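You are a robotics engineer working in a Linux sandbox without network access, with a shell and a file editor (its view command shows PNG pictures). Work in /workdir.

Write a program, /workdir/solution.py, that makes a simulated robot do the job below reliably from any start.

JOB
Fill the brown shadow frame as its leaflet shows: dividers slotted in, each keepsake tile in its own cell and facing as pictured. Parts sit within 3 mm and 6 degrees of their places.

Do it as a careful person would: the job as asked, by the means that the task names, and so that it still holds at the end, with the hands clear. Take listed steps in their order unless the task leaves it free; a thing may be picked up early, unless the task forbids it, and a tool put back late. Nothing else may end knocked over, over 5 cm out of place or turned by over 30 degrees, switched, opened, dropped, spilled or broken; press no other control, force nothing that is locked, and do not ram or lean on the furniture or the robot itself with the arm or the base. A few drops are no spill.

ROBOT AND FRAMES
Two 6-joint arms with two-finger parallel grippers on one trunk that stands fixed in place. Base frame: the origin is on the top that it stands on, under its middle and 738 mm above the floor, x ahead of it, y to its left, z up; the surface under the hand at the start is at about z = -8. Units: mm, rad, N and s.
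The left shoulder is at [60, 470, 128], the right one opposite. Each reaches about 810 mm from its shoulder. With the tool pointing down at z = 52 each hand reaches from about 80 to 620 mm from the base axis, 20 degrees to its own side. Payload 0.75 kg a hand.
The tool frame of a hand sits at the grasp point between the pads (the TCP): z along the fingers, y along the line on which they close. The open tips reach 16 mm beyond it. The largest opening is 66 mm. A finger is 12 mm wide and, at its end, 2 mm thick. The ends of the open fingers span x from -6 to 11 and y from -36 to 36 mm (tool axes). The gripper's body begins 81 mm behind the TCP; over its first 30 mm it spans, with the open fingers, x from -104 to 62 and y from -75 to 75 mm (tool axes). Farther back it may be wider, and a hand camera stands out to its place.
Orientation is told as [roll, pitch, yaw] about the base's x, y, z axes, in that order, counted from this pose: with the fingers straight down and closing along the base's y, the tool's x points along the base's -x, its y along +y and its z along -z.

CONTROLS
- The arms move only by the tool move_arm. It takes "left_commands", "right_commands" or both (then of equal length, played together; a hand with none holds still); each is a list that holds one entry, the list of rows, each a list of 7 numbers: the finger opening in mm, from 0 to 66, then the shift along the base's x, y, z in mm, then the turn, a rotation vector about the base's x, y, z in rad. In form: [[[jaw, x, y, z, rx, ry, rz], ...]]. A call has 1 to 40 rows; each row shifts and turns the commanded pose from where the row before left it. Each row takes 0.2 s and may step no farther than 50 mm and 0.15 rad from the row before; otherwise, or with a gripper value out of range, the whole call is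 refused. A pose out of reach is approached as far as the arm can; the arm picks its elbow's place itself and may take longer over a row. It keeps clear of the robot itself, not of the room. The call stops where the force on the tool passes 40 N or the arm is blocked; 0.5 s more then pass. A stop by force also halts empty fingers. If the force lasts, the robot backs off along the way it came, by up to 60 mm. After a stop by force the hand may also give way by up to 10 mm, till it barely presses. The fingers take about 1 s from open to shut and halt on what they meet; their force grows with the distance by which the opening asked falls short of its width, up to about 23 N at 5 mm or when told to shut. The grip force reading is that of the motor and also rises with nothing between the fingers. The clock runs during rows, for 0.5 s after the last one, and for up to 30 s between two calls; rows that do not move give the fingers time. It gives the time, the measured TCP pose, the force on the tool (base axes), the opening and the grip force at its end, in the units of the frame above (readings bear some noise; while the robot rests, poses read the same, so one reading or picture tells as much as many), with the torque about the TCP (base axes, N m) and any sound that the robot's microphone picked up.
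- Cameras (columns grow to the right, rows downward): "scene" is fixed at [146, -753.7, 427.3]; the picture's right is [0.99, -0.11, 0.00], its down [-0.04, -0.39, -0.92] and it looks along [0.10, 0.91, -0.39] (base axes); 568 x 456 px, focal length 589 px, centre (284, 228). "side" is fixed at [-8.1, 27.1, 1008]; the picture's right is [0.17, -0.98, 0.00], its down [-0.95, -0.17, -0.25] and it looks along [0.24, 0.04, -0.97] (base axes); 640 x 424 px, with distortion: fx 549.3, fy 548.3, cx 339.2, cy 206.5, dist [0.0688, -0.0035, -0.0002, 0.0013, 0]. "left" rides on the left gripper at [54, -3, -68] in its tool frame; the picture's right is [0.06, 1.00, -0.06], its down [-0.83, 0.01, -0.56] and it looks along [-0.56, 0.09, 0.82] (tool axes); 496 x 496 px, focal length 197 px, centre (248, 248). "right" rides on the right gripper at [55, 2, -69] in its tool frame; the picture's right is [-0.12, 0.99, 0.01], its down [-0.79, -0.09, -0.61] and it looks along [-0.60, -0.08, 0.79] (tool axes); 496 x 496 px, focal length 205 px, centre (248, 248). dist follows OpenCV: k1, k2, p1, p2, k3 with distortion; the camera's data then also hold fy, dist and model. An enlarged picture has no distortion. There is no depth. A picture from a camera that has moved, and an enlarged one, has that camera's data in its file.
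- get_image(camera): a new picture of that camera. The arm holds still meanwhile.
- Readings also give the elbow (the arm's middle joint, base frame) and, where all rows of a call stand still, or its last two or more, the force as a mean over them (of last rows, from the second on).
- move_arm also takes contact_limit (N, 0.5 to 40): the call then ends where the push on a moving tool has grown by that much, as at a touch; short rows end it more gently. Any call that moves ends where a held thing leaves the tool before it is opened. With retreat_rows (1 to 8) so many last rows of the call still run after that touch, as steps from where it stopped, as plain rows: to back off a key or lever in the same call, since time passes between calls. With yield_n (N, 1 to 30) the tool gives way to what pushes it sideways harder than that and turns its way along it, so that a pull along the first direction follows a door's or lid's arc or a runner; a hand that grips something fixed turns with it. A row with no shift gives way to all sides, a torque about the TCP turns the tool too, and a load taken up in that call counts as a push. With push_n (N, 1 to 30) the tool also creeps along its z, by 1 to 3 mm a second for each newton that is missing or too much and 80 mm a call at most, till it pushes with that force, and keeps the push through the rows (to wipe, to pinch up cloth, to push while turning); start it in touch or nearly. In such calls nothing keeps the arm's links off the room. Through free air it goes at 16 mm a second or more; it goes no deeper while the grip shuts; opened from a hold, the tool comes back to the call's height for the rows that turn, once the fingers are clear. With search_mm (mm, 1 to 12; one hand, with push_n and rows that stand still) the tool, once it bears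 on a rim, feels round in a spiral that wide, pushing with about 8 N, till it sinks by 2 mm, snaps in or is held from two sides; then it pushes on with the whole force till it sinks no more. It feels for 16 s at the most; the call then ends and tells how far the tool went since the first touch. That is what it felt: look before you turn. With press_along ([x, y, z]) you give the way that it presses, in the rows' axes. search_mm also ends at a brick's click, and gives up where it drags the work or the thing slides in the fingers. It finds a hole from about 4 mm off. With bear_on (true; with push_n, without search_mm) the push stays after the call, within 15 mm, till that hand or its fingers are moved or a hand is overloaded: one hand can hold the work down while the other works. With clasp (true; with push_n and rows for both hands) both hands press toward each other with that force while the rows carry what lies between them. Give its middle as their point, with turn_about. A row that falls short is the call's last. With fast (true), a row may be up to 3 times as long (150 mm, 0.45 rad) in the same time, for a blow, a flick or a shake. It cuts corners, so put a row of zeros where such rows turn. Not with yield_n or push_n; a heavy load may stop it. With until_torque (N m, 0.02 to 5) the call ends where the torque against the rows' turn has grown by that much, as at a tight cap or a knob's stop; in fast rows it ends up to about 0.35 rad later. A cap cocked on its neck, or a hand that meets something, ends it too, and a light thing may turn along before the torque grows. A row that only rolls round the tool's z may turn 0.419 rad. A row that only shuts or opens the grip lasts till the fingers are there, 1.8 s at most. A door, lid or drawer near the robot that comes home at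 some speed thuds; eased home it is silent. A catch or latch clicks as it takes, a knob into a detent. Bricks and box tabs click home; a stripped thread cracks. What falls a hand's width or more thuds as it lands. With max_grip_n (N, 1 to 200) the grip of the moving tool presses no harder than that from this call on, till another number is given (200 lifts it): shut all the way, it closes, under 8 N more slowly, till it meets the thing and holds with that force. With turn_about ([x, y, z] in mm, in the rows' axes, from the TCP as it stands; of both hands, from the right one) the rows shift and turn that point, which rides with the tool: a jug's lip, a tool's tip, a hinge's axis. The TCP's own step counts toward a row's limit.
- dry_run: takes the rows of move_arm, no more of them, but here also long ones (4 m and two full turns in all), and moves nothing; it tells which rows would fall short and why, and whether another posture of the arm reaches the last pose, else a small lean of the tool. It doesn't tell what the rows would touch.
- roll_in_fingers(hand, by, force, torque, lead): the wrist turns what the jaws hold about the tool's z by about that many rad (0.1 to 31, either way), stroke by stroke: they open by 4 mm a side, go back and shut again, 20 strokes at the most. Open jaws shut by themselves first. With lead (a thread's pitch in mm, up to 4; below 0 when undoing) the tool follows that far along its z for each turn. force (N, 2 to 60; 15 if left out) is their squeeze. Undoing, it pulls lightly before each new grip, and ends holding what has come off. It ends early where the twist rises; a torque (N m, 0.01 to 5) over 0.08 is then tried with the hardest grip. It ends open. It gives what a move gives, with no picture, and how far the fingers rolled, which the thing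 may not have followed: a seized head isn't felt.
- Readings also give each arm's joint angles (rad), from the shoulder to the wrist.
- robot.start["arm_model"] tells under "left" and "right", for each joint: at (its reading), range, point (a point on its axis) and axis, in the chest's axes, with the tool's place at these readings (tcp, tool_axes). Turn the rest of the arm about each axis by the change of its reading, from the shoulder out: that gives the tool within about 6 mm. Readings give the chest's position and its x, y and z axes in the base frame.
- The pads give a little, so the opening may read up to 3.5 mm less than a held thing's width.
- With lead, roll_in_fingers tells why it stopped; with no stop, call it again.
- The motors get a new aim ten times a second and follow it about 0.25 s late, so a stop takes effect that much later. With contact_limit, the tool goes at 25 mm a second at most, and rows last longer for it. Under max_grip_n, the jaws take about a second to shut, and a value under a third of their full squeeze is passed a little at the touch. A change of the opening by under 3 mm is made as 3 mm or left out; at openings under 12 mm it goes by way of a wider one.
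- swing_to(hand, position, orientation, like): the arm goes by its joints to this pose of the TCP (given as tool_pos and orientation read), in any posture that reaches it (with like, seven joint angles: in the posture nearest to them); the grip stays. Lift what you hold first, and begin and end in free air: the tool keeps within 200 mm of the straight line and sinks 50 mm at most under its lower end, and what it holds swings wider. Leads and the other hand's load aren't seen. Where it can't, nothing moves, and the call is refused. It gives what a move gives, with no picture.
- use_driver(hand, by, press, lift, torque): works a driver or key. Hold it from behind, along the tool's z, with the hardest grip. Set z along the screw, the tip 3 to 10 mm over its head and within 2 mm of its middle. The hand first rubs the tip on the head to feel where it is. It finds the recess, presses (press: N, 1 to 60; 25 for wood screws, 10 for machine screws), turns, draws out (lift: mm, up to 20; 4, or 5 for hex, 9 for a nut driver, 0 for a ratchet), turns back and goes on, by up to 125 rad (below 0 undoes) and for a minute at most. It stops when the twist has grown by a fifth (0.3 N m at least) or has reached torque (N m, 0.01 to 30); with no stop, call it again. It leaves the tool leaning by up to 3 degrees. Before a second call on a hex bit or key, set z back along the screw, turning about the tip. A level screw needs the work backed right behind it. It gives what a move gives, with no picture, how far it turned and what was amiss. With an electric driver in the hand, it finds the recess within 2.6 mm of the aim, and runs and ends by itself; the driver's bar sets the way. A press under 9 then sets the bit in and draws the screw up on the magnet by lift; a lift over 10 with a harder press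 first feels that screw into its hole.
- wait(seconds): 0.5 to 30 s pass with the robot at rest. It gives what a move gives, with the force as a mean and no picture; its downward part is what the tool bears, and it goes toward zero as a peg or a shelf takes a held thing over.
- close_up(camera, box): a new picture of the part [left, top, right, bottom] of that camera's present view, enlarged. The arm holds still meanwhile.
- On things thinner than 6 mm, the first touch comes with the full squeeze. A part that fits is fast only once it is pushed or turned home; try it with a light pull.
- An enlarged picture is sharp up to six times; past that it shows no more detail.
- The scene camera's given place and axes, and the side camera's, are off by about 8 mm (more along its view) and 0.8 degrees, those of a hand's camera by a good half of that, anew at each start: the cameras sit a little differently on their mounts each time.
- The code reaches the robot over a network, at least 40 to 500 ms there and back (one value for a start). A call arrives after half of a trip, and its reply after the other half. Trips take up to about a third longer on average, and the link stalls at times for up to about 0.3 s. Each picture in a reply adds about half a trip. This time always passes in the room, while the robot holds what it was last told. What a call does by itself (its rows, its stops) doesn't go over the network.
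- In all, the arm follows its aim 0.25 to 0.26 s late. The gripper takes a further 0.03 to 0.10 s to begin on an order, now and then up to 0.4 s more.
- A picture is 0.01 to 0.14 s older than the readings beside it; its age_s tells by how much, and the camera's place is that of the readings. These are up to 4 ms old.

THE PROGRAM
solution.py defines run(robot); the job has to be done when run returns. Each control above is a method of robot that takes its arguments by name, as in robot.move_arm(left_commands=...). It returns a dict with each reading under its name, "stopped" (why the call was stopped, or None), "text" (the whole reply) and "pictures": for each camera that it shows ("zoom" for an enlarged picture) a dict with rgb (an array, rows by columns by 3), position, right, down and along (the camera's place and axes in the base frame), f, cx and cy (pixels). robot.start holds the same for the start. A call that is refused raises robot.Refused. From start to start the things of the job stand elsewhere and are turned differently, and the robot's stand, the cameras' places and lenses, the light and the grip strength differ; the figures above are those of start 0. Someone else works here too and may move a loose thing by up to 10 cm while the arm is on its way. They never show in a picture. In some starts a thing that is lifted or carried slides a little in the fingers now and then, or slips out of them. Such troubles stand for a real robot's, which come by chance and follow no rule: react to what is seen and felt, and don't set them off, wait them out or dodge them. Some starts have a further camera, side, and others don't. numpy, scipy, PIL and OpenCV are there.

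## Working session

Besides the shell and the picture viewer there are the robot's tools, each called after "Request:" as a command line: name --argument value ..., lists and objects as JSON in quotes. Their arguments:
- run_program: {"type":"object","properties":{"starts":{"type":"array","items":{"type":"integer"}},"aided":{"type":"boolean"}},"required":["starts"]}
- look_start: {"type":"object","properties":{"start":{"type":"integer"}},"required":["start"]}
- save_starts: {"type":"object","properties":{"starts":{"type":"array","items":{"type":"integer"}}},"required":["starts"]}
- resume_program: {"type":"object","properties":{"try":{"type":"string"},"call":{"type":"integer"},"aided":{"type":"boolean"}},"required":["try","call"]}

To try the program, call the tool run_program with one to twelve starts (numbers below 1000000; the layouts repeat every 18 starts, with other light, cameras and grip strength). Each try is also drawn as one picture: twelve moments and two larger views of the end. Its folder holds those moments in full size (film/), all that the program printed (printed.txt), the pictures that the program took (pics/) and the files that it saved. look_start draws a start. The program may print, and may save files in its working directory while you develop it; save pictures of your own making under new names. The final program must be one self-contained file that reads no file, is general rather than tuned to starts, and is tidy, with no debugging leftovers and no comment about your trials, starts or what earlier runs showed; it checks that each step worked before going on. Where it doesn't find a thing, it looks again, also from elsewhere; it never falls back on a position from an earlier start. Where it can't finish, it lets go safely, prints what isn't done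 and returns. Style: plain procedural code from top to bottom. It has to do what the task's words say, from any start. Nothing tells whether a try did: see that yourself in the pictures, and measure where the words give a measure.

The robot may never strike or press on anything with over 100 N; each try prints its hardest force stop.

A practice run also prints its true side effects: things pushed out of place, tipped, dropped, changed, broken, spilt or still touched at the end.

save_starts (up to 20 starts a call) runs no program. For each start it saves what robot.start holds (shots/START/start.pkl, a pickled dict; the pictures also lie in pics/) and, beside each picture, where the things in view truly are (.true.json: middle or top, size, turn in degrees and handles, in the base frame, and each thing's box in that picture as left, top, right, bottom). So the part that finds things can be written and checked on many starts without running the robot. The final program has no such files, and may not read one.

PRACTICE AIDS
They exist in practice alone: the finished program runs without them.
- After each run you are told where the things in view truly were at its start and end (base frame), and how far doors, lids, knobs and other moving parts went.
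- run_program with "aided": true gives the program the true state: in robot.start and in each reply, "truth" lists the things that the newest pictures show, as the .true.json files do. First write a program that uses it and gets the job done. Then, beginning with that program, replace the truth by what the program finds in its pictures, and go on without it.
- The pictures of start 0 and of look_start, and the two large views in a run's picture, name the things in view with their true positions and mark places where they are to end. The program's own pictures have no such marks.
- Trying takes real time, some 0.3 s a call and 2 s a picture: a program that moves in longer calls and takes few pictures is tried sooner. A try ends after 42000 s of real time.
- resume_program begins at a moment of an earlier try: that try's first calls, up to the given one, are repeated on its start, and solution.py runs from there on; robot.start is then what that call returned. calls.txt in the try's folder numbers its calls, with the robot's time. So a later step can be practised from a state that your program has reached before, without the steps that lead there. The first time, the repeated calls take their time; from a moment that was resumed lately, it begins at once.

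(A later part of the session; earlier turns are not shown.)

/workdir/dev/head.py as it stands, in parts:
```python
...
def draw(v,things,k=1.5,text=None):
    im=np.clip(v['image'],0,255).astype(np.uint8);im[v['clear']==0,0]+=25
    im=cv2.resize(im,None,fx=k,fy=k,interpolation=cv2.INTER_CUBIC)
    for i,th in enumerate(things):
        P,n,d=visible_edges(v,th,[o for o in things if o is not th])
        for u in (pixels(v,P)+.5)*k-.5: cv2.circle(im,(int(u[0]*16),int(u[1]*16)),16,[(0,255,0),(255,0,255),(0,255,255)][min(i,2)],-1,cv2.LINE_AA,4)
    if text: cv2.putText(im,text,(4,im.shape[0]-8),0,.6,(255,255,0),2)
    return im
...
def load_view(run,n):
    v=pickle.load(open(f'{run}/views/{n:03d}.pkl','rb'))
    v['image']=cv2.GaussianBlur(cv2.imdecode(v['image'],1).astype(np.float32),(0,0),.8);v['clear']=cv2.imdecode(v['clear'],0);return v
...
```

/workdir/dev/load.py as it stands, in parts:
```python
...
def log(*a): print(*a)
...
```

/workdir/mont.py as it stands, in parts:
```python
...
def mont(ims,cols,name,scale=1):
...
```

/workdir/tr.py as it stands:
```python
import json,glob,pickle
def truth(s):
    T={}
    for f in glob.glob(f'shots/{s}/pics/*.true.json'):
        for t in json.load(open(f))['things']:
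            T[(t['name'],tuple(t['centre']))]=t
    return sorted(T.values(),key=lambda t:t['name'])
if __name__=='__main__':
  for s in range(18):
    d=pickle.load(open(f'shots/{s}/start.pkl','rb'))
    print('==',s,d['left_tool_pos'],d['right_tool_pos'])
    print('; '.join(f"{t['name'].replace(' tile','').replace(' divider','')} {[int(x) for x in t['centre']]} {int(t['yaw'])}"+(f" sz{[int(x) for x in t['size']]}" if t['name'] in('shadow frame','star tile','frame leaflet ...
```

```bash
cd /workdir && cat src/50_calib.py src/60_moves.py src/70_grips.py
```

```text
# ---------------------------------------------------------------- calibration


def solve_calibration(arms, sightings, fingers, frame):
    """Joint offsets, camera mounts, and the frame's pose and scale that explain the sightings. Gives their misses too."""
    def unpack(x):
        mounts = [pose(rot(x[k + 9:k + 12]), x[k + 6:k + 9]) for k in (0, 12)]
        return ({name: (x[12 * k:12 * k + 6], arms[name]["told_mount"] @ mounts[k]) for k, name in enumerate(arms)},
                pose(rot((0, 0, x[27])), x[24:27]), x[28])

    def misses(x):
        guess, where, scale = unpack(x)
        rows = []
        for name, q, seen in sightings:
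            camera = forward(arms[name], q + guess[name][0])[0] @ guess[name][1]
            rows.append(difference(camera @ pose(seen[:3, :3], seen[:3, 3] * scale), where) / np.repeat((0.6, 0.003), 3))
        for name, seen in fingers.items():
            rows.append(difference(guess[name][1] @ seen, shift(0, 0, TIP_Z)) / (0.15, 0.1, 0.15, 0.01, 0.03, 0.01))
        return np.r_[np.ravel(rows), (x - usual) / doubt]

    doubt = np.r_[np.tile(np.r_[0.025, 0.015, 0.015, 0.06, 0.04, 0.02, 6, 6, 6, 0.01, 0.01, 0.01], 2), 99, 99, 8, 1, 0.07]
    usual = np.r_[np.zeros(24), frame["pose"][:2, 3], -5, yaw_of(frame["pose"]), 1]
    x = least_squares(misses, usual, x_scale=doubt, max_nfev=6).x
    result = least_squares(misses, x, x_scale=doubt, loss="soft_l1", f_scale=2.5, max_nfev=12)
    guess, where, scale = unpack(result.x)
    for name, arm in arms.items():
        arm["offset"], arm["mount"] = guess[name]
    return make_thing("frame", where, scale), norm(result.fun[:6 * len(sightings)].reshape(-1, 6), axis=1)


def sight_fingers(arm):
    """Where the middle of the fingertips lies in the camera's frame, or None."""
    tool = tool_pose(arm)
    view = look(arm, apply(tool, [finger_points(arm["opening"], side, 0)[0] for side in (-1, 1)]), 35)
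    view = dict(view, pose=arm["mount"], clear=np.ones_like(view["clear"]))
    model = dict(shape=fingers_shape(arm["opening"]), pose=np.eye(4), scale=1.0)
    motions = np.array([shift(*step) for step in grid(*[np.arange(-8.0, 9.0)] * 3)])
    model["pose"] = motions[match([view], model, [], motions, 0.9).argmax()]
    model = fit([view], model, [], (3, 3, 3, 0.01, 0.003, 0.01), 5)
    log("fingers", view["n"], model["score"], model["pose"][:3, 3], rotvec(model["pose"][:3, :3]) * 57)  # DEV
    return inv(arm["mount"]) @ model["pose"] @ shift(0, 0, TIP_Z) if model["score"] > 0.45 else None


def park(arm):
    return glide(arm, pointing_down(300, 370 * arm["side"], 275, 0))


CALIBRATION_EYES = [(200, 150, 380, -0.3), (170, 40, 330, 0.6), (190, 215, 270, 0.5), (270, 250, 250, -0.8),
                    (200, 165, 320, -2.0), (250, 80, 300, -2.1), (220, 60, 220, -1.2), (150, 130, 230, -0.3)]


def calibrate(arms, frame):
    """Look at the frame from several places with each hand. Gives the frame as measured, or None if that failed."""
    sightings, fingers = [], {}
    for name, arm in arms.items():
        for x, y, z, yaw in CALIBRATION_EYES:
            eye = np.array([min(x, frame["pose"][0, 3] + 30), y * arm["side"], z])
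            if not glide(arm, facing(arm, eye, frame["pose"][:3, 3], yaw * arm["side"])):
                continue
            known = sum(seen[0] == name for seen in sightings) >= 3
            view = look(arm, corners(frame), 12 if known else 40)
            found = locate([view], frame, [], np.repeat((20, 0.08), 3), *((10, 0.03) if known else (45, 0.15)))
            log("cal", name, view["n"], round(found["score"], 2), found["count"], difference(found["pose"], frame["pose"]))  # DEV
            if found["score"] > 0.8:
                seen = inv(view["pose"]) @ found["pose"]
                sightings.append((name, view["q"], pose(seen[:3, :3], seen[:3, 3] / frame["scale"])))
                frame = solve_calibration(arms, sightings, fingers, frame)[0]
        glide(arm, pointing_down(150, 200 * arm["side"], 170, 0))
        seen = sight_fingers(arm)
        if seen is not None:
            fingers[name] = seen
        park(arm)
    frame, misses = solve_calibration(arms, sightings, fingers, frame)
    log("calibrated", misses, frame["pose"][:3, 3], np.degrees(yaw_of(frame["pose"])), frame["scale"] * 184, [np.degrees(a["offset"]) for a in arms.values()])  # DEV
    good = [seen[0] for seen, miss in zip(sightings, misses) if miss < 6]
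    return frame if all(good.count(name) >= 5 for name in arms) else None
# ---------------------------------------------------------------- moving clear of things

HAND = np.array([(3, 0, 4, 12), (0, 45, -45, 22), (0, -45, -45, 22), (0, 55, -90, 25), (0, -55, -90, 25), (54, 0, -75, 18),
                 (-75, 0, -108, 35), (0, 0, -130, 45), (0, 0, -200, 45)])
STANDS = np.array([(0, 0, 10, 55), (0, 0, 60, 42)] + [(-10 - 0.42 * h, 0, 100 + h, 24 + 0.2 * h) for h in range(0, 420, 30)]
                  + [(60, y, z, r) for y in (-470, 470) for z, r in ((30, 72), (120, 55))])


def clearance(world, tool):
    """How far the hand, as a set of balls, stays from the robot's own stands and from the leaflet."""
    points = apply(tool, HAND[:, :3])
    gaps = (norm(points[:, None] - STANDS[:, :3], axis=2) - STANDS[:, 3]).min(1)
    if world.get("leaflet"):
        local = apply(inv(world["leaflet"]["pose"]), points)
        outside = np.c_[np.abs(local[:, :2]) - SHEET * world["leaflet"]["scale"], local[:, 2]]
        gaps = np.minimum(gaps, norm(np.maximum(outside, 0), axis=1))
    return (gaps - HAND[:, 3]).min()


def raised(arm, tool, height):
    """The pose at that height or above, moved out from the shoulder or in toward it as far as the arm needs."""
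    outward = unit((tool[:3, 3] - arm["points"][1]) * (1, 1, 0))
    for out in (0, 20, -20, 40, -40, 60, 90, 120):
        goal = shift(*(out * outward + (0, 0, max(0, height - tool[2, 3])))) @ tool
        if joints_for(arm, goal) is not None:
            return goal
    return tool


def route_room(world, arm, route):
    joints = [arm["q"]] + [joints_for(arm, goal) for goal in route]
    if any(q is None for q in joints):
        return -np.inf
    line = [q for a, b in zip(joints, joints[1:]) for q in line_of_joints(arm, a, b, 25)]
    return min(min(clearance(world, forward(arm, q + arm["offset"])[0]), elbow_room(arm, q) + 12) for q in line)


def travel(world, arm, goal):
    """Rise above the things on the table, go across, by a detour if need be, and come down to the goal."""
    now, height = tool_pose(arm), world["table"] + 105
    up = [raised(arm, now, height)] if now[2, 3] < height - 10 else []
    down = [raised(arm, goal, height)] if goal[2, 3] < height - 10 else []
    detours = [[pointing_down(x, y * arm["side"], z, 0)] for x, y, z in ((210, 170, height), (230, 200, 250))]
    for detour in [[]] + detours:
        route = up + detour + down + [goal]
        if route_room(world, arm, route) > 3:
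            return all(glide(arm, stop) for stop in route)
    return False
# ---------------------------------------------------------------- choosing a grip

GRIP_DEPTH, HOVER = 13.0, 30.0
QUARTER = np.pi / 2
STAR_POINTS = QUARTER + np.arange(5) * 0.4 * np.pi
# Where each part can be pinched: x, y, the direction in which the fingers close, the width there, and a cost.
PINCHES = {"long": [(x, 0, QUARTER, 3, abs(x) / 25) for x in (0, -15, 15, -40, 40)],
           "short": [(x, 0, QUARTER, 3, abs(x) / 20) for x in (0, -7, 7, -42, 42)],
           "spool": [(0, 0, angle, 22, abs(np.sin(2 * angle)) / 3) for angle in np.arange(4) * np.pi / 4],
           "heart": [(0, 5.8, 0, 30.7, 0), (0, 0.5, QUARTER, 26, 1.5)],
           "star": [(2.6 * np.cos(angle), 2.6 * np.sin(angle) - 1.45, angle, 28, 0) for angle in STAR_POINTS],
           "photo": [(0, 0, 0, 33.7, 0), (0, 0, QUARTER, 25.7, 0)],
           "truck": [(-1, 0, QUARTER, 17.3, 0)]}


def others_of(world, *left_out):
    return [thing for thing in world["things"] if not any(thing is other for other in left_out)]


def pinch_pose(place, closing, tilt):
    """The tool pose with the fingertips at a place, leaning about the level line along which they close."""
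    return shift(*place) @ spin(0, 0, closing - QUARTER) @ spin(0, tilt, 0) @ pose(DOWN, 0) @ shift(-PAD_X, 0, -TIP_Z)


def finger_room(things, tool, opening):
    """How far the fingers stay from the edges of these things."""
    edges = [apply(inv(tool) @ placement(thing), part["edges"][:, :3]) for thing in things for part in thing["shape"]]
    x, y, z = np.vstack(edges).T
    back = TIP_Z - z
    gaps = [x - PAD_X - 5 - 0.195 * back, PAD_X - 5 - 0.365 * back - x, np.abs(y) - opening / 2 - 1.7 - 0.44 * back, 2 - 3 * back]
    return np.max(gaps, axis=0).min()


def pose_cost(world, arm, part, tool, opening):
    """How awkward it is to grip or let go of a part with the tool there; infinite where that can't be done."""
    above = shift(0, 0, HOVER) @ tool
    room = min(clearance(world, tool), clearance(world, above))
    q = joints_for(arm, tool) if room > 6 else None
    if q is None or joints_for(arm, shift(0, 0, 8) @ above) is None:
        return np.inf
    tight = [(5 - finger_room(others_of(world, part), tool, opening)) / 2, (25 - room) / 12, (0.9 - q[2]) / 0.2,
             (0.8 - q[4]) / 0.3, (abs(q[5]) - 1.8) / 0.7]
    return np.sum(np.maximum(tight, 0) ** 2) + 0.1 * abs(q[5])


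def grip_options(world, part, arms):
    """The ways in which these arms can grip an upright part, best first."""
    options, scale = [], part["scale"]
    height = TILE_HEIGHTS.get(part["kind"], DIVIDER_HEIGHT) * scale - GRIP_DEPTH
    choices = itertools.product(arms, PINCHES[part["kind"]], (0, np.pi), (0, -0.25, 0.25, -0.5, 0.5))
    for arm, (x, y, closing, width, cost), flip, tilt in choices:
        grip = pinch_pose((x * scale, y * scale, height), closing + flip, tilt)
        opening = width * scale + (10 if part["kind"] in HALF_LENGTH else 16)
        cost += 4 * abs(tilt) + pose_cost(world, arm, part, part["pose"] @ grip, opening)
        if np.isfinite(cost):
            options.append(dict(arm=arm, part=part, grip=grip, width=width * scale, opening=opening, cost=cost))
    return sorted(options, key=lambda option: option["cost"])


def best_move(world, options, places):
    """Of these grips and these places for the part, the pair that suits best, or None."""
    best, least = None, np.inf
    for option, place in itertools.product(options, places):
        if option["cost"] < least:
            cost = option["cost"] + pose_cost(world, option["arm"], option["part"], place @ option["grip"], option["width"])
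            if cost < least:
                best, least = dict(option, place=place, cost=cost), cost
    return best
```

```bash
cd /workdir && cat src/75_handling.py dev/head.py dev/t_common.py dev/t_e2.py build.py dev/load.py
```

```text
# ---------------------------------------------------------------- picking and inserting

ON_TABLE = (4, 4, 1.5, 0.006, 0.006, 0.06)


def partner(world, arm):
    return world["arms"]["right" if arm["name"] == "left" else "left"]


def hand_gap(tool, other):
    apart = norm(apply(tool, HAND[:, :3])[:, None] - apply(other, HAND[:, :3]), axis=2)
    return (apart - HAND[:, 3:] - HAND[:, 3]).min()


def watch(world, helper, place, tools):
    """Bring the free hand to where it sees a part in its place from the side, well away from the working hand."""
    target, options = place[:3, 3], []
    for bearing, far, high in grid(helper["side"] * QUARTER + np.linspace(-1.2, 1.2, 9), (200, 240, 290), (150, 190)):
        goal = facing(helper, target + (far * np.cos(bearing), far * np.sin(bearing), high), target, bearing)
        goal2 = facing(helper, target + (far * np.cos(bearing), far * np.sin(bearing), high), target, bearing + np.pi)
        for goal in (goal, goal2):
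            lowest = (apply(goal, HAND[:, :3])[:, 2] - HAND[:, 3]).min() - world["table"]
            if min(hand_gap(goal, tool) for tool in tools) > 45 and clearance(world, goal) > 25 and lowest > 65:
                options.append((np.cos(bearing - yaw_of(place)) ** 4 + far / 200, goal))
    goals = [goal for _, goal in sorted(options, key=lambda option: option[0]) if joints_for(helper, goal) is not None]
    return any(travel(world, helper, goal) for goal in goals[:8])


def pick(world, move):
    """Grip a part. Tells whether the fingers hold it."""
    arm, part, grip = move["arm"], move["part"], move["grip"]
    arm["jaw"] = move["opening"]
    if not travel(world, arm, shift(0, 0, HOVER) @ part["pose"] @ grip):
        return False
    view = look(arm, corners(part))
    found = locate([view], part, others_of(world, part), (2, 2, 1, 0.006, 0.006, 0.03), 4, 0.02)
    log("hover", view["n"], found["score"], found["count"], d6(found["pose"], part["pose"]))  # DEV
    part.update(found)
    settle(arm, shift(0, 0, GRIP_DEPTH + 5) @ part["pose"] @ grip, 1.5)
    glide(arm, shift(0, 0, 2) @ part["pose"] @ grip, 8)
    settle(arm, part["pose"] @ grip, 1.0, tries=5)
    part["held"] = inv(tool_pose(arm)) @ part["pose"]
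    set_jaw(arm, 0)
    log("shut", arm["opening"], move["width"], d6(tool_pose(arm), part["pose"] @ grip))  # DEV
    return True


def sight(world, arm, part, helper):
    frame, tool = world["frame"], tool_pose(arm)
    part["pose"] = tool @ part["held"]
    views = [look(arm, apply(tool, grid((-5, 85), (-55, 55), (25,)))), look(helper, np.vstack([corners(frame), corners(part)]), 6)]
    own = locate(views[:1], frame, others_of(world, frame), (2, 2, 1, 0.004, 0.004, 0.02), 4, 0.02)
    move_frame(world, own["pose"])
    seen = locate(views[1:], frame, others_of(world, frame), (3, 3, 3, 0.01, 0.01, 0.02), 6, 0.02)
    views[1]["pose"] = frame["pose"] @ inv(seen["pose"]) @ views[1]["pose"]
    part.update(fit(views, part, others_of(world, part), (2, 0.5, 2, 0.01, 0.05, 0.01), axes=tool @ shift(PAD_X, 0, 10)))
    part["held"] = inv(tool) @ part["pose"]
    for view in views: save(f"s{view['n']:03d}", view, [part] + others_of(world, part))  # DEV
    log("  sight", views[0]["n"], np.array([own["score"], seen["score"], part["score"]]), "at", d6(part["pose"], frame["pose"] @ part["seat"]), "held", d6(part["held"] @ part["grip"]), frame["pose"][:2, 3], arm["force"])  # DEV


def move_frame(world, where):
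    for thing in world["things"]:
        if thing.get("seated"):
            thing["pose"] = where @ inv(world["frame"]["pose"]) @ thing["pose"]
    world["frame"]["pose"] = where


def feet(part):
    points = corners(dict(part, pose=np.eye(4)))
    return points[points[:, 2] < 0.1]


def insert(world, arm, part):
    frame, helper = world["frame"], partner(world, arm)
    rim = (RIM - FLOOR) * part["scale"]

    def over(height, dither=np.zeros(6)):
        return frame["pose"] @ part["seat"] @ nudged(shift(0, 0, height), dither, np.zeros(3)) @ inv(part["held"])

    def misses():
        return apply(inv(frame["pose"] @ part["seat"]) @ tool_pose(arm) @ part["held"], feet(part)) - feet(part)

    if not travel(world, arm, over(rim + 12)):
        return False
    radius = np.abs(feet(part)).max()
    for height, within in ((5, 1.5), (1.5, 0.6), (1.5, 0.6)):
        sight(world, arm, part, helper)
        if np.abs(misses()[:, :2]).max() < 0.6 and misses()[:, 2].max() < rim + 3:
            break
        settle(arm, over(rim + height), within, part["held"][:3, 3], (1, 1, 0.6, 20, radius / 2, radius), 15)
        log("  settled", STAT[-1])  # DEV
    stalls, random = 0, np.random.default_rng(0)
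    for n in range(30):
        top = misses()[:, 2].max()
        if top < 2.5:
            return True
        dither = random.normal(size=6) * (1, 1, 0, 0, 0, 1 / radius) * min(0.7, 0.25 * stalls)
        miss, jacobian = miss_of(arm, over(max(top - (3.5 if top > rim - 2 else 5), 0), dither), (0, 0, 0), np.ones(6))
        step_joints(arm, np.linalg.solve(jacobian, miss), False)
        sight(world, arm, part, helper)
        stalls = stalls + 1 if misses()[:, 2].max() > top - 1 else 0
        if stalls > 8:
            break
    return False
import pickle, time
STAT=[]
np.set_printoptions(suppress=True,linewidth=200,precision=2)
def log(*a): print(*a,file=open('log.txt','a'))
def draw(v,things,k=1.5,text=None):
    im=np.clip(v['image'],0,255).astype(np.uint8);im[v['clear']==0,0]+=25
    im=cv2.resize(im,None,fx=k,fy=k,interpolation=cv2.INTER_CUBIC)
    for i,th in enumerate(things):
        P,n,d=visible_edges(v,th,[o for o in things if o is not th])
        for u in (pixels(v,P)+.5)*k-.5: cv2.circle(im,(int(u[0]*16),int(u[1]*16)),16,[(0,255,0),(255,0,255),(0,255,255)][min(i,2)],-1,cv2.LINE_AA,4)
    if text: cv2.putText(im,text,(4,im.shape[0]-8),0,.6,(255,255,0),2)
    return im
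NV=[0]
def keep_view(view,picture):
    import os
    os.makedirs('views',exist_ok=True);NV[0]+=1;view['n']=NV[0]
    pickle.dump(dict(view,image=cv2.imencode('.jpg',picture['rgb'],[cv2.IMWRITE_JPEG_QUALITY,97,cv2.IMWRITE_JPEG_SAMPLING_FACTOR,cv2.IMWRITE_JPEG_SAMPLING_FACTOR_444])[1],clear=cv2.imencode('.png',view['clear'])[1]),open(f'views/{NV[0]:03d}.pkl','wb'))
def load_view(run,n):
    v=pickle.load(open(f'{run}/views/{n:03d}.pkl','rb'))
    v['image']=cv2.GaussianBlur(cv2.imdecode(v['image'],1).astype(np.float32),(0,0),.8);v['clear']=cv2.imdecode(v['clear'],0);return v
STEPS=[]
def d6(a,b=np.eye(4)):
    d=inv(b)@a;return np.r_[d[:3,3],np.degrees(rotvec(d[:3,:3]))]
def save(name,v,things,k=1.5): cv2.imwrite(name+'.jpg',draw(v,things,k,name)[:,:,::-1])
KN={'long divider':'long','short divider':'short','thread spool tile':'spool','heart tile':'heart','toy truck tile':'truck','star tile':'star','photo block tile':'photo','divider stand':'stand'}
def truth_world(robot):
    arms={n:make_arm(robot,n) for n in('left','right')}
    F=[t for t in robot.start['truth'] if t['name']=='shadow frame'][0]
    for a in arms.values(): park(a)
    fr=calibrate(arms,make_thing('frame',pose(rot((0,0,np.radians(F['yaw']))),F['centre'][:2]+[-5]),1.))
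    world=dict(arms=arms,frame=fr,table=fr['pose'][2,3],scale=fr['scale'],things=[])
    for t in robot.start['truth']:
        if t['name'] in KN:
            k=KN[t['name']]
            world['things'].append(make_thing(k,pose(rot((0,0,np.radians(t['yaw']))),t['centre'][:2]+[world['table']+(k in HALF_LENGTH)*8*fr['scale']]),fr['scale']))
    return world
import os
START=int(os.getcwd().split('start')[-1]) if 'start' in os.getcwd() else -1
exec(open('/workdir/dev/t_common.py').read())
def run(robot):
    w=truth_world(robot);k=w['scale'];fr=w['frame'];w['things'].append(fr);arms=list(w['arms'].values())
    jobs=[('long',shift(0,s*GROOVE_Y*k,FLOOR*k)) for s in(-1,1)]+[('short',shift(s*GROOVE_X*k,0,FLOOR*k)@spin(0,0,QUARTER)) for s in(-1,1)]
    jobs+=[(n,shift(57.1*k*i,45.1*k*j,FLOOR*k)) for n,i,j in(('spool',-1,1),('heart',1,1),('truck',0,0),('star',-1,-1),('photo',1,-1))]
    for t in w['things'][:-1]:
        a=arms[int(t['pose'][1,3]<0)];c=t['pose'][:3,3]
        eye=np.array([np.clip(c[0]-50,170,300),a['side']*np.clip(abs(c[1]),170,200 if a['side']>0 else 300),270])
        travel(w,a,facing(a,eye,c,0));v=look(a,corners(t));t.update(locate([v],t,others_of(w,t),ON_TABLE,8,.05));log(t['kind'],t['score'])
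    for kind,seat in jobs:
        parts=[t for t in w['things'] if t['kind']==kind and not t.get('seated')]
        if not parts: continue
        opts=sorted([o for p in parts for o in grip_options(w,p,arms)],key=lambda o:o['cost'])
        m=best_move(w,opts,[fr['pose']@seat]+([fr['pose']@seat@HALF_TURN] if kind in('long','short','spool') else []))
        if not m: print(kind,'no move');continue
        a,p=m['arm'],m['part'];p['seat']=inv(fr['pose'])@m['place'];p['grip']=m['grip']
        log('==',kind,a['name'],m['cost'],d6(m['grip']@pose(DOWN,0)))
        if w.get('last')!=a['name']: park(a)
        w['last']=a['name'];partner(w,a)['jaw']=OPEN
        ok=watch(w,partner(w,a),m['place'],[shift(0,0,h)@T@m['grip'] for h in(0,70) for T in(m['place'],p['pose'])])
        if not pick(w,m): print('no pick');continue
        glide(a,shift(0,0,HOVER)@tool_pose(a),10);n=NV[0]
        print(kind,a['name'],ok,insert(w,a,p),(NV[0]-n)//2);p['seated']=True
        set_jaw(a,m['width']+10);glide(a,shift(0,0,HOVER)@tool_pose(a),10)
    for a in arms: travel(w,a,pointing_down(300,370*a['side'],275,0))
    pickle.dump((STEPS,STAT),open('steps.pkl','wb'))
import glob,sys,re
mode=sys.argv[1];out=[]
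for f in sorted(glob.glob('/workdir/src/*.py')):
    s=open(f).read()
    if mode=='final': s=''.join(l for l in s.splitlines(True) if not l.rstrip().endswith('# DEV'))
    out.append(s.strip('\n')+'\n')
    if '10_' in f and mode!='final': out.append(open('/workdir/dev/head.py').read())
if mode not in('final','dev'): out.append(open(mode).read())
s='\n\n'.join(out);compile(s,'solution.py','exec');open('/workdir/solution.py','w').write(s)
import glob,sys
sys.path[:0]=['/workdir','/workdir/dev']
from mont import mont
for f in sorted(glob.glob('/workdir/src/*.py')):
    exec(compile(open(f).read(),f,'exec'))
    if '10_' in f: exec(open('/workdir/dev/head.py').read())
def log(*a): print(*a)
def shapefit(groups,maker,par,sps=(8,5,3,2,1.2,.8),doubt=(5,5,5,.1,.1,.1)):
    names=list(par)
    E=lambda sh:np.vstack([p['edges'] for p in sh])[:,:3]
    for sp in sps:
        H=np.eye(len(names))*sp*sp*2;b=np.zeros(len(names));rs=[]
        sh=maker(**par);P0=E(sh);dP=[(E(maker(**{**par,k:par[k]+1e-6}))-P0)/1e-6 for k in names]
        for vs,th,others in groups:
            th['shape']=sh;th.update(fit(vs,th,others,doubt,sp));A=[];B=[];Y=[]
            for v in vs:
                t=edge_terms(v,th,others,sp)
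                if not t: continue
                P,g,off,q=t;idx=v['kept']
                w=q*np.exp(-.5*(off/sp)**2);ws=w.sum(1);y=(w*off).sum(1)/(ws+1e-9);wt=np.sqrt(ws/(ws+.15));R=th['pose'][:3,:3]
                A.append(np.c_[g@R,np.cross(P-th['pose'][:3,3],g)@R]*wt[:,None]);Y.append(y*wt)
                B.append(np.stack([((x[idx]@R.T*th['scale'])*g).sum(1) for x in dP],1)*wt[:,None])
            if not A: continue
            A=np.vstack(A+[np.diag(1/np.array(doubt))]);B=np.vstack(B+[np.zeros((6,len(names)))]);Y=np.concatenate(Y+[np.zeros(6)])
            B-=A@np.linalg.lstsq(A,B,rcond=None)[0]
            H+=B.T@B;b+=B.T@Y;rs.append(th['score'])
        x=np.linalg.solve(H,b)
        for k,d in zip(names,x): par[k]+=d
    print(np.round(rs,2),{k:round(float(v),2) for k,v in par.items()})
    return par
```

```bash
cd /workdir && cat m.py mont.py dev/t_survey.py dev/t_e4.py; ls runs/011_start9 runs/009_start36 | head -80; python3 tr.py | head -120
```

```text
import sys,cv2,glob
from mont import mont
a=sys.argv[1:]
cols=int(a[0]); sc=float(a[1])
ims=[]
for f in a[2:]:
    im=cv2.imread(f)[:,:,::-1].copy()
    cv2.putText(im,f.split('/')[-1][:-4],(3,14),0,0.5,(255,255,0),1)
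    ims.append(im)
mont(ims,cols,'v/m.png',sc)
import pickle,numpy as np,cv2,sys
def mont(ims,cols,name,scale=1):
    h=max(i.shape[0] for i in ims);w=max(i.shape[1] for i in ims)
    rows=(len(ims)+cols-1)//cols
    M=np.zeros((rows*h,cols*w,3),np.uint8)
    for k,i in enumerate(ims):
        if i.ndim==2: i=np.dstack([i]*3)
        M[k//cols*h:k//cols*h+i.shape[0],k%cols*w:k%cols*w+i.shape[1]]=i
    if scale!=1: M=cv2.resize(M,None,fx=scale,fy=scale,interpolation=cv2.INTER_AREA if scale<1 else cv2.INTER_CUBIC)
    cv2.imwrite(name,M[:,:,::-1])
if __name__=='__main__':
  for cam in ['side','scene']:
    ims=[]
    for s in range(18):
        d=pickle.load(open(f'shots/{s}/start.pkl','rb'))
        if cam in d['pictures']:
            p=d['pictures'][cam]
            im=p['rgb'].copy(); cv2.putText(im,str(s),(5,25),0,1,(255,255,0),2); ims.append(im)
            print(s,cam,im.shape,p['position'],p['along'],p['f'],p.get('dist'))
    mont(ims[:9],3,f'v/{cam}A.png');mont(ims[9:],3,f'v/{cam}B.png')
def run(robot):
    arms={n:make_arm(robot,n) for n in('left','right')}
    F=[t for t in robot.start['truth'] if t['name']=='shadow frame'][0];V=[]
    for a in arms.values(): park(a)
    for a in arms.values():
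        for ex,tx in((200,240),(130,50),(270,430)):
            print(glide(a,facing(a,np.array([ex,190.*a['side'],385]),(tx,200*a['side'],0),0)),end=' ')
            for y in(-1,1): V.append(look(a,apply(tool_pose(a)@a['mount'],[(0,-130,100),(y*130,-10,100)]),10)['n'])
            if tx>400: V.append(look(a)['n'])
        park(a)
    fr=calibrate(arms,make_thing('frame',pose(rot((0,0,np.radians(F['yaw']))),F['centre'][:2]+[-5]),1.))
    a=arms['right'];glide(a,facing(a,np.array([190,-20,360.]),(480,90,100),.2));V.append(look(a)['n'])
    Lf=[t for t in robot.start['truth'] if t['name']=='frame leaflet'][0];k=Lf['size'][0]/403
    T=pose(rot((0,0,np.radians(Lf['yaw']))),Lf['centre']);c=apply(T,np.array([143,-47,-62])*k)
    glide(a,facing(a,np.array([min(c[0]-210,250),c[1]-30,300.]),c,.2));V.append(look(a,c+grid((-40,40),(-50,50),(-30,30)))['n'])
    print('\n',open('log.txt').read().split('calibrated')[-1],F['size'],F['foot_top_z'])
    pickle.dump(({n:{k:v for k,v in a.items() if k!='robot'} for n,a in arms.items()},fr,V,robot.start['truth']),open('log.pkl','wb'))
exec(open('/workdir/dev/t_common.py').read())
def run(robot):
    arms={n:make_arm(robot,n) for n in('left','right')}
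    for a in arms.values(): park(a)
    a=arms['left' if START==1 else 'right']
    P=np.array([(86,0,25),(-86,0,25)]);rng=np.random.default_rng(0)
    for i in range(10):
        g=pointing_down(230+rng.normal()*15,(80 if START==1 else 30)+rng.normal()*15,75,rng.normal())
        glide(a,pointing_down(250,200*a['side'],110,0));glide(a,shift(0,0,35)@g);glide(a,shift(0,0,12)@g);n=len(STEPS)
        settle(a,g,P,(.55,1.),10);o=[]
        for d in(3,8,14,20):
            lower(a,shift(0,0,-d)@g);o.append(rot((0,0,a['q'][0]))@difference(tool_pose(a)@shift(0,0,25),shift(0,0,-d)@g@shift(0,0,25))[:3])
        log(np.array([norm(s[4][:2]) for s in STEPS[n:]]).round(1),*np.round(o,1))
    log(a['sag']*1e3,np.std([s[2] for s in STEPS if s[1]>1],0)*1e3,np.std([s[3] for s in STEPS if s[1]>1],0),np.std([s[3] for s in STEPS if s[1]==0],0))
runs/009_start36:
calls.txt
film
film.png
log.pkl
log.txt
pics
printed.txt
solution.py
views

runs/011_start9:
calls.txt
film
film.png
log.txt
pics
printed.txt
s030.jpg
s031.jpg
s032.jpg
s033.jpg
s034.jpg
s035.jpg
s036.jpg
s037.jpg
s038.jpg
s039.jpg
s040.jpg
s041.jpg
s042.jpg
s043.jpg
s044.jpg
s045.jpg
s046.jpg
s047.jpg
s048.jpg
s049.jpg
s050.jpg
s051.jpg
s052.jpg
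s053.jpg
s055.jpg
s056.jpg
s057.jpg
s058.jpg
s059.jpg
s060.jpg
s061.jpg
s062.jpg
s063.jpg
s064.jpg
s065.jpg
s066.jpg
s067.jpg
s068.jpg
s069.jpg
s070.jpg
s071.jpg
s072.jpg
s074.jpg
s075.jpg
s076.jpg
s077.jpg
s078.jpg
s079.jpg
s080.jpg
s081.jpg
s082.jpg
s083.jpg
s084.jpg
s085.jpg
s086.jpg
s087.jpg
s088.jpg
s089.jpg
s091.jpg
s092.jpg
s093.jpg
s094.jpg
== 0 [357.1, 324.9, 260.7] [285.1, -31.8, 228.4]
divider stand [295, 320, 0] -107; frame leaflet [553, 166, 120] -75 sz[403, 185, 255]; heart [429, -220, 9] -64; long [255, 340, 11] -110; long [295, 317, 11] -114; photo block [304, -237, 9] 66; shadow frame [232, -112, 6] 130 sz[184, 148, 27]; short [314, 314, 11] 73; short [353, 302, 11] 73; star [345, 40, 9] 77 sz[53, 41, 34]; thread spool [314, 130, 13] 77; toy truck [160, 180, 10] 142
== 1 [353.9, 221.4, 211.9] [346.7, -56.0, 210.2]
divider stand [231, 278, 8] -57; frame leaflet [547, 76, 123] -77 sz[394, 181, 249]; heart [247, -330, 17] -117; long [177, 243, 19] -57; long [213, 266, 19] -57; photo block [504, -176, 17] -15; shadow frame [194, 36, 14] 14 sz[199, 160, 29]; short [250, 290, 20] 123; short [286, 313, 20] 136; star [411, -23, 17] -47 sz[57, 44, 37]; thread spool [354, -294, 21] 73; toy truck [322, -186, 18] 9
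== 2 [323.9, 141.4, 281.3] [316.0, -156.2, 206.5]
divider stand [218, 281, 2] -83; frame leaflet [554, 118, 123] -76 sz[409, 187, 258]; heart [470, -302, 11] 97; long [143, 287, 13] -85; long [203, 270, 13] -89; photo block [434, -169, 11] -161; pink album page [287, -511, 14] -104; shadow frame [329, 18, 7] -87 sz[187, 150, 27]; short [238, 283, 13] 115; short [278, 288, 13] 97; star [359, -381, 11] 41 sz[53, 41, 35]; thread spool [221, -190, 15] 18; title cover [375, -534, 13] -104; toy truck [160, 17, 12] -121
== 3 [312.3, 278.8, 289.4] [346.9, -50.3, 201.0]
divider stand [298, 355, -1] -75; frame leaflet [580, 140, 120] -86 sz[408, 187, 258]; heart [333, -279, 8] 106; long [244, 339, 10] -57; long [290, 372, 10] -76; photo block [398, -198, 8] -162; shadow frame [309, 76, 4] -54 sz[176, 141, 26]; short [316, 360, 10] 105; short [353, 370, 10] 105; star [297, -147, 8] 3 sz[50, 39, 33]; thread spool [361, -100, 11] -84; title cover [339, -432, 10] -91; toy truck [216, -164, 9] 166; yellow album page [425, -433, 11] -91
== 4 [419.8, 293.3, 213.2] [344.1, -67.4, 211.7]
divider stand [213, 278, 8] -118; frame leaflet [534, 16, 123] -78 sz[391, 179, 247]; heart [211, -207, 18] 151; long [121, 327, 1] -116 tilt90; long [173, 304, 20] -114; photo block [351, -367, 18] 76; shadow frame [246, 50, 14] 10 sz[196, 158, 29]; short [232, 268, 20] 62; short [269, 248, 20] 62; star [313, -71, 18] -83 sz[56, 43, 36]; thread spool [226, -309, 22] 119; toy truck [323, -209, 19] 23
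== 5 [343.2, 297.4, 267.4] [343.8, -68.5, 207.4]
divider stand [332, 328, 5] -92; frame leaflet [494, 29, 122] -94 sz[397, 182, 251]; heart [412, -250, 14] -101; long [267, 342, 16] -86; long [313, 328, 16] -92; photo block [36, -180, 14] -141; shadow frame [170, 111, 10] -105 sz[180, 145, 26]; short [352, 327, 16] 88; short [391, 325, 16] 88; star [257, -138, 14] -178 sz[51, 40, 33]; thread spool [336, -352, 17] -114; toy truck [163, -121, 15] -90
== 6 [302.5, 289.7, 318.4] [346.1, -55.2, 201.5]
divider stand [95, 279, -1] -73; frame leaflet [461, 68, 119] -66 sz[406, 186, 256]; heart [116, -88, 7] 169; long [6, 254, -7] -66 tilt90; long [59, 286, 9] -70; photo block [257, -220, 7] -180; shadow frame [188, 58, 4] 124 sz[171, 138, 25]; short [113, 284, 9] 93; short [149, 295, 9] 107; star [58, -337, 7] -91 sz[49, 38, 32]; thread spool [227, -89, 10] -53; toy truck [258, -308, 8] -27
== 7 [279.3, 218.2, 326.5] [280.3, -60.8, 251.1]
divider stand [48, 248, 3] -95; frame leaflet [459, 221, 126] -68 sz[415, 190, 262]; heart [311, -111, 13] 39; long [2, 263, 15] -95; long [28, 250, 15] -95; photo block [122, 6, 13] 39; pink album page [281, -427, 13] -72; shadow frame [245, 93, 9] -65 sz[190, 153, 28]; short [69, 246, 15] 85; short [110, 243, 15] 85; star [225, -152, 13] -140 sz[54, 42, 35]; thread spool [252, -227, 16] 179; title cover [362, -401, 12] -72; toy truck [505, -214, 14] 122; yellow album page [443, -375, 13] -72
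== 8 [337.0, 105.5, 236.4] [310.4, -166.7, 236.1]
divider stand [338, 226, 2] -73; frame leaflet [570, 74, 116] -82 sz[388, 178, 245]; heart [57, -152, 11] 45; long [274, 214, 13] -79; long [314, 220, 13] -79; photo block [304, -255, 11] 109; pink album page [316, -533, 14] -124; shadow frame [191, -27, 8] 173 sz[184, 148, 27]; short [334, 229, 13] 109; short [396, 243, 13] 107; star [174, -291, 11] -94 sz[52, 40, 34]; thread spool [384, -390, 15] -48; toy truck [350, -161, 12] 120
== 9 [311.3, 281.1, 339.8] [285.6, -20.1, 229.3]
divider stand [226, 274, 6] -76; frame leaflet [520, 153, 124] -90 sz[396, 182, 250]; heart [388, -245, 14] -5; long [172, 261, 16] -76; long [192, 265, 16] -77; photo block [318, -397, 14] 6; shadow frame [217, 81, 11] -86 sz[171, 138, 25]; short [244, 279, 16] 104; short [280, 288, 16] 104; star [256, -189, 14] 161 sz[49, 38, 32]; thread spool [100, -49, 18] 0; toy truck [369, -119, 15] 70
== 10 [289.7, 204.7, 301.3] [349.7, -37.5, 204.2]
divider stand [73, 267, 2] -67; frame leaflet [468, 1, 121] -75 sz[400, 183, 253]; heart [306, -373, 10] -101; long [8, 243, 12] -66; long [30, 266, 12] -70; photo block [72, -167, 10] -136; shadow frame [174, 26, 7] -85 sz[173, 139, 25]; short [91, 274, 12] 113; short [125, 289, 12] 113; star [290, -179, 10] -50 sz[49, 38, 32]; thread spool [37, -251, 14] 124; toy truck [214, -189, 11] 4
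== 11 [329.6, 125.3, 203.3] [330.9, -118.7, 203.5]
divider stand [311, 312, 0] -117; frame leaflet [544, 112, 116] -87 sz[395, 181, 249]; heart [355, -160, 9] 152; long [239, 337, 11] -117; long [277, 318, 11] -117; photo block [83, -66, 9] 169; pink album page [237, -504, 11] -101; shadow frame [281, 55, 5] 84 sz[196, 157, 29]; short [329, 302, 11] -133; short [367, 283, 11] -131; star [293, -263, 9] 162 sz[56, 43, 36]; thread spool [335, -334, 13] -58; toy truck [212, -218, 10] -86
== 12 [375.9, 180.6, 203.8] [317.9, -151.9, 204.4]
divider stand [164, 233, 0] -80; frame leaflet [535, 55, 118] -78 sz[396, 182, 250]; heart [309, -116, 9] 53; long [111, 236, 11] -86; long [144, 237, 11] -80; photo block [107, 57, 9] -82; pink album page [352, -524, 12] -115; shadow frame [334, 45, 6] -80 sz[179, 144, 26]; short [183, 237, 11] -94; short [221, 243, 11] 100; star [317, -333, 9] 106 sz[51, 39, 33]; thread spool [171, -303, 13] 135; toy truck [408, -264, 10] 118
== 13 [353.0, 283.5, 277.1] [345.8, -59.9, 208.9]
divider stand [220, 274, 7] -55; frame leaflet [519, 87, 128] -84 sz[408, 187, 258]; heart [486, -289, 16] 136; long [192, 247, 18] -54; long [220, 269, 18] -54; photo block [282, -379, 16] -94; shadow frame [328, 3, 13] -84 sz[184, 148, 27]; short [248, 295, 18] -58; short [269, 308, 18] 125; star [149, -55, 16] 94 sz[52, 40, 34]; thread spool [137, -175, 20] 97; toy truck [373, -226, 17] 67
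== 14 [343.9, 237.8, 212.3] [393.9, -468.9, 204.7]
back cover [342, -643, 33] -93; frame leaflet [545, 116, 128] -96 sz[411, 188, 259]; heart [111, -173, 17] 166; long [109, 289, 19] -101; long [136, 262, 19] -106; page rest [436, -572, 7] -93; photo block [394, -148, 17] -80; pink album page [349, -491, 17] -93; shadow frame [173, 32, 13] -5 sz[199, 160, 29]; short [151, 244, 19] 72; short [192, 230, 19] 72; star [263, -355, 17] -13 sz[57, 44, 37]; thread spool [378, 92, 21] 80; title cover [440, -496, 16] -93; toy truck [264, -168, 18] -178; yellow album page [530, -500, 17] -93
== 15 [380.0, 434.0, 289.8] [286.3, -12.7, 202.6]
divider stand [208, 323, 0] -52; frame leaflet [498, 127, 124] -73 sz[419, 192, 265]; heart [53, -170, 9] -102; long [163, 283, 11] -52; long [195, 307, 11] -52; photo block [375, -163, 9] 0; shadow frame [214, 82, 5] -174 sz[182, 146, 27]; short [215, 324, 11] 126; short [254, 360, 11] 144; star [361, -49, 9] 144 sz[52, 40, 34]; thread spool [289, -132, 12] 3; toy truck [205, -72, 10] -20
== 16 [345.5, 327.3, 264.1] [286.0, 3.1, 203.9]
divider stand [38, 260, 3] -107; frame leaflet [407, 196, 120] -75 sz[396, 182, 250]; heart [165, -274, 11] 147; long [-5, 265, 13] -106; long [31, 254, 13] -106; photo block [9, -90, 11] 40; shadow frame [254, 66, 8] -78 sz[172, 139, 25]; short [56, 254, 13] 73; short [92, 243, 13] 56; star [138, -39, 11] 148 sz[49, 38, 32]; thread spool [274, -138, 14] 2; toy truck [280, -265, 12] -28
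== 17 [327.2, 129.9, 205.2] [265.8, -110.0, 263.6]
divider stand [234, 237, 2] -100; frame leaflet [462, 18, 122] -91 sz[403, 185, 254]; heart [91, -30, 11] 178; long [165, 269, 13] -99; long [203, 270, 13] -99; photo block [284, -106, 11] -63; shadow frame [225, 49, 8] -99 sz[174, 140, 25]; short [252, 234, 13] 80; short [289, 227, 13] 80; star [217, -279, 11] 6 sz[49, 38, 32]; thread spool [150, -199, 14] 136; toy truck [131, -320, 12] 97
```

View /workdir/start0/pics/000_side.png

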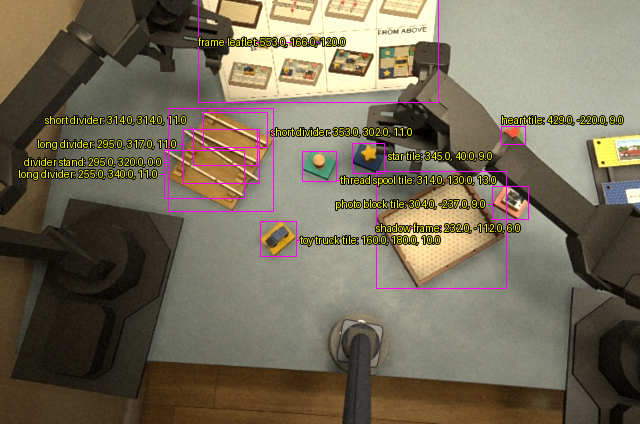

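View /workdir/start0/pics/000_scene.png

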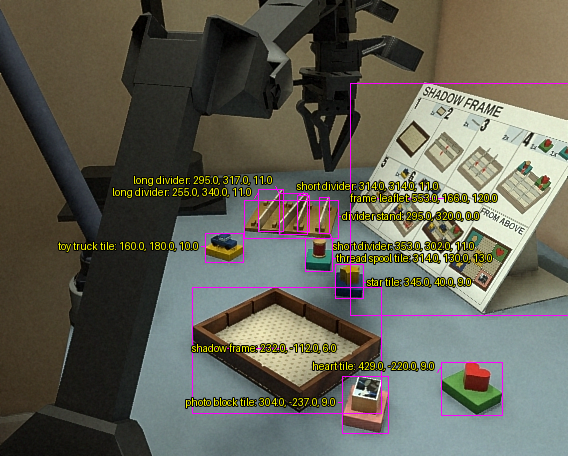

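```bash
cd /workdir && cat > dev/b1.py <<'E'
exec(open('/workdir/dev/load.py').read())
run='runs/009_start36'
arms,fr,V,truth=pickle.load(open(run+'/log.pkl','rb'))
print(V)
ims=[]
for n in V:
    v=load_view(run,n);ims.append(draw(v,[],0.8,str(n)))
mont(ims,4,'v/m.png')
E
python3 dev/b1.py; cat runs/009_start36/printed.txt; head -60 runs/011_start9/log.txt | cut -c1-220
```

```text
[1, 2, 3, 4, 5, 6, 7, 8, 9, 10, 11, 12, 13, 14, 33, 34]
True True True True True True 
  [0.55 1.24 0.52 0.84 1.18 1.37 0.99 1.4  1.76 2.97 1.56 1.28 2.7  1.38 0.89 2.03] [ 232.21 -115.5    -8.23] 128.94980738279688 185.15356200311382 [array([ 0.89,  0.27, -0.39, -0.75, -1.72, -0.42]), array([ 0.38,  0.51, -0.32, -2.97,  1.12, -1.45])]
 [184.0, 148.0, 27.0] [-8.0, 19.0]
cal left 1 0.94 1001 [-14.97   5.93 -26.66   0.01   0.03  -0.01]
cal left 2 0.93 840 [4.11 0.67 0.42 0.   0.   0.  ]
cal left 3 0.98 1015 [-0.72 -4.   -0.74 -0.   -0.    0.  ]
cal left 4 0.98 991 [ 1.28 -0.41  0.06  0.    0.01 -0.  ]
cal left 5 0.93 943 [ 0.41  0.73 -0.14  0.01 -0.    0.  ]
cal left 6 0.99 1003 [ 0.68  0.15  0.12 -0.    0.   -0.  ]
cal left 7 0.96 827 [-0.12  0.09  0.03 -0.   -0.   -0.  ]
cal left 8 0.94 982 [ 0.26  0.25 -0.43 -0.01  0.01 -0.  ]
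fingers 9 0.7575757575757576 [-0.45  0.06 -1.31] [ 0.19 -0.03 -0.18]
cal right 10 0.93 1004 [-13.63  13.38   0.94   0.03   0.04  -0.06]
cal right 11 0.98 848 [-1.38 -1.63 -0.59  0.   -0.01 -0.  ]
cal right 12 0.9 983 [-4.63  5.42  1.05  0.    0.01  0.02]
cal right 13 0.87 982 [-0.01  0.81 -0.09  0.   -0.   -0.  ]
cal right 14 0.92 1002 [-0.22  0.29  0.01  0.01 -0.   -0.  ]
cal right 15 0.98 1016 [-0.21 -0.21  0.12 -0.    0.   -0.  ]
cal right 16 0.96 1010 [-0.45 -0.17  0.12  0.   -0.   -0.  ]
cal right 17 0.9 1009 [0.1  0.26 0.4  0.   0.   0.  ]
fingers 18 0.7558139534883721 [-0.4   0.79 -1.17] [-0.07 -0.05 -0.59]
calibrated [3.04 0.97 1.7  1.64 2.01 1.72 1.25 2.22 0.93 2.   0.99 1.14 1.38 0.87 0.86 1.25] [219.16  80.46  -3.26] -86.13120079655324 171.81411386441738 [array([ 1.11,  0.1 ,  0.23, -1.59, -2.24,  0.75]), array([ 0.13, 
long 0.9855072463768116
short 0.9733333333333334
long 0.8
short 0.9351851851851852
truck 0.7714285714285715
spool 0.8741721854304636
heart 0.9007352941176471
star 0.9397590361445783
photo 0.9305912596401028
stand 0.9380165289256198
== long left 0.05629848717972684 [ 3.7   0.   23.45  0.    0.    0.  ]
hover 29 0.9345794392523364 214 [-1.44  0.08  0.69  0.01 -0.1   0.05]
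shut 2.0 2.8013170738763704 [-0.68 -0.12 -0.07  0.15  0.26 -0.13]
  sight 30 [0.99 0.73 0.41] at [ 2.01 -1.02 31.4   0.07 -0.51  0.28] held [ 0.53 -0.14  0.14 -0.36 -0.51 -0.22] [219.09  81.6 ] [-0.2  0.2  0. ]
  settled (1.5, 5, np.float64(1.484566886201739))
  sight 32 [1.   0.71 0.44] at [ 1.02  1.03 23.43  0.21  0.5   0.09] held [-0.02 -0.31 -0.03 -0.76 -0.31 -0.21] [218.69  81.48] [ 0.1 -0.2 -1.5]
  settled (0.6, 14, np.float64(0.4979796396918544))
  sight 34 [0.99 0.71 0.46] at [-0.14  0.03 21.34 -0.17  0.66  0.03] held [-0.07 -0.13 -0.12 -0.77 -0.33 -0.27] [218.85  81.36] [-0.4  0.5 -0.1]
  sight 36 [0.99 0.7  0.48] at [ 1.08 -0.14 19.82 -0.08 -0.3  -0.14] held [ 0.21 -0.14 -0.38 -0.9  -0.63 -0.4 ] [219.05  81.48] [ 0.5 -1.7  2.2]
  sight 38 [0.99 0.7  0.45] at [-0.03  0.13 16.23 -0.24 -0.33 -0.07] held [ 0.8  -0.5   1.64 -0.64 -0.61 -0.33] [218.12  81.33] [-0.5  0.8  0.9]
  sight 40 [1.   0.68 0.38] at [ 1.03  0.48 14.41 -0.31 -1.89 -0.01] held [ 0.25 -0.38 -1.52 -0.7  -2.39 -0.35] [218.07  81.19] [ 0.2 -0.4  0.1]
  sight 42 [0.99 0.68 0.43] at [ 0.77  0.78 11.85 -0.04  1.29 -0.11] held [-0.21 -0.39 -0.05 -0.56 -0.92 -0.22] [218.61  81.62] [0.2 2.4 0.9]
  sight 44 [0.96 0.68 0.33] at [-0.66  0.15  8.54 -0.47 -1.29 -0.05] held [ 1.78 -0.15 -1.89 -0.27 -2.46 -0.4 ] [218.77  80.58] [ 0.8 -2.4 -0.7]
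  sight 46 [0.99 0.66 0.32] at [-0.16  0.53  6.03 -0.29 -0.06  0.02] held [ 1.44 -0.3  -1.49 -0.09 -2.28 -0.36] [219.85  79.62] [-0.7  2.5  0.9]
  sight 48 [0.97 0.64 0.31] at [-0.53  0.48  2.68  0.02 -0.81 -0.02] held [ 1.58 -0.15 -1.95  0.09 -2.68 -0.41] [220.66  77.69] [-0.1  0.1  3.3]
  sight 50 [0.97 0.63 0.33] at [-1.65  0.51  1.79 -0.32 -1.59  0.04] held [ 3.58  0.21 -1.89  0.23 -4.24 -0.41] [221.33  76.15] [-0.2  2.7  1.8]
  sight 52 [0.98 0.63 0.28] at [-2.74  0.49  0.13  0.19  0.14  0.03] held [ 4.41 -0.18  0.06  0.24 -3.63 -0.23] [222.35  73.32] [-1.6  3.5  2.3]
== long left 0.07375689143719089 [ 3.7   0.   23.45  0.    0.    0.  ]
hover 54 0.933920704845815 227 [-1.71 -0.18  0.59 -0.   -0.05  0.19]
shut 2.0 2.8013170738763704 [ 0.27 -0.17 -0.16  0.26  0.16  0.04]
  sight 55 [1.   0.7  0.46] at [ 0.72  0.58 31.42  0.5   0.44 -0.07] held [-0.8  -0.42  0.11 -0.36 -0.06 -0.22] [222.44  73.3 ] [ 0.  -0.2  0.5]
  settled (1.5, 1, np.float64(1.4709587842288654))
  sight 57 [1.   0.66 0.51] at [-0.15  1.34 25.37  1.11  0.   -0.15] held [-0.66 -0.29  0.4  -0.39 -0.   -0.22] [222.52  73.11] [ 0.5 -0.6  0.2]
  settled (0.6, 12, np.float64(0.48857895020979486))
  sight 59 [0.98 0.66 0.53] at [-0.12 -0.37 21.96  0.66  0.07  0.01] held [-0.67 -0.01  0.32 -0.41  0.07 -0.2 ] [222.71  72.98] [ 0.6 -1.  -0.1]
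  sight 61 [0.99 0.65 0.58] at [-0.21 -0.36 19.46 -0.04 -0.36  0.19] held [-0.28  0.04  1.03 -0.27  0.06 -0.24] [222.83  73.27] [-0.9 -0.6  0.4]
  sight 63 [1.   0.64 0.53] at [ 0.17 -0.31 16.44 -0.32  0.04 -0.06] held [-0.65 -0.2   0.61 -0.1   0.1  -0.21] [222.48  73.23] [-0.6  2.3  0.5]
  sight 65 [0.98 0.62 0.5 ] at [-0.82 -0.65 11.94  0.07 -0.32 -0.03] held [-0.39 -0.2   0.75 -0.    0.03 -0.26] [222.9  72.8] [-0.9 -0.9  0.4]
  sight 67 [0.99 0.65 0.54] at [ 0.19 -0.34  8.02 -0.44  0.16  0.  ] held [-0.68 -0.41  0.79  0.3   0.09 -0.29] [222.49  73.23] [-1.1  1.8 -0.4]
  sight 69 [1.   0.65 0.54] at [-0.74 -0.77  4.24 -0.2  -0.18  0.04] held [-0.35 -0.58  1.08  0.66 -0.06 -0.29] [222.85  72.82] [ 1.1 -0.8  1.7]
  sight 71 [0.98 0.62 0.52] at [ 0.35 -0.41  1.51 -0.11 -0.04  0.14] held [-0.71  0.13  0.68  0.71  0.01 -0.33] [222.84  73.18] [-1.1  2.8  0.8]
```

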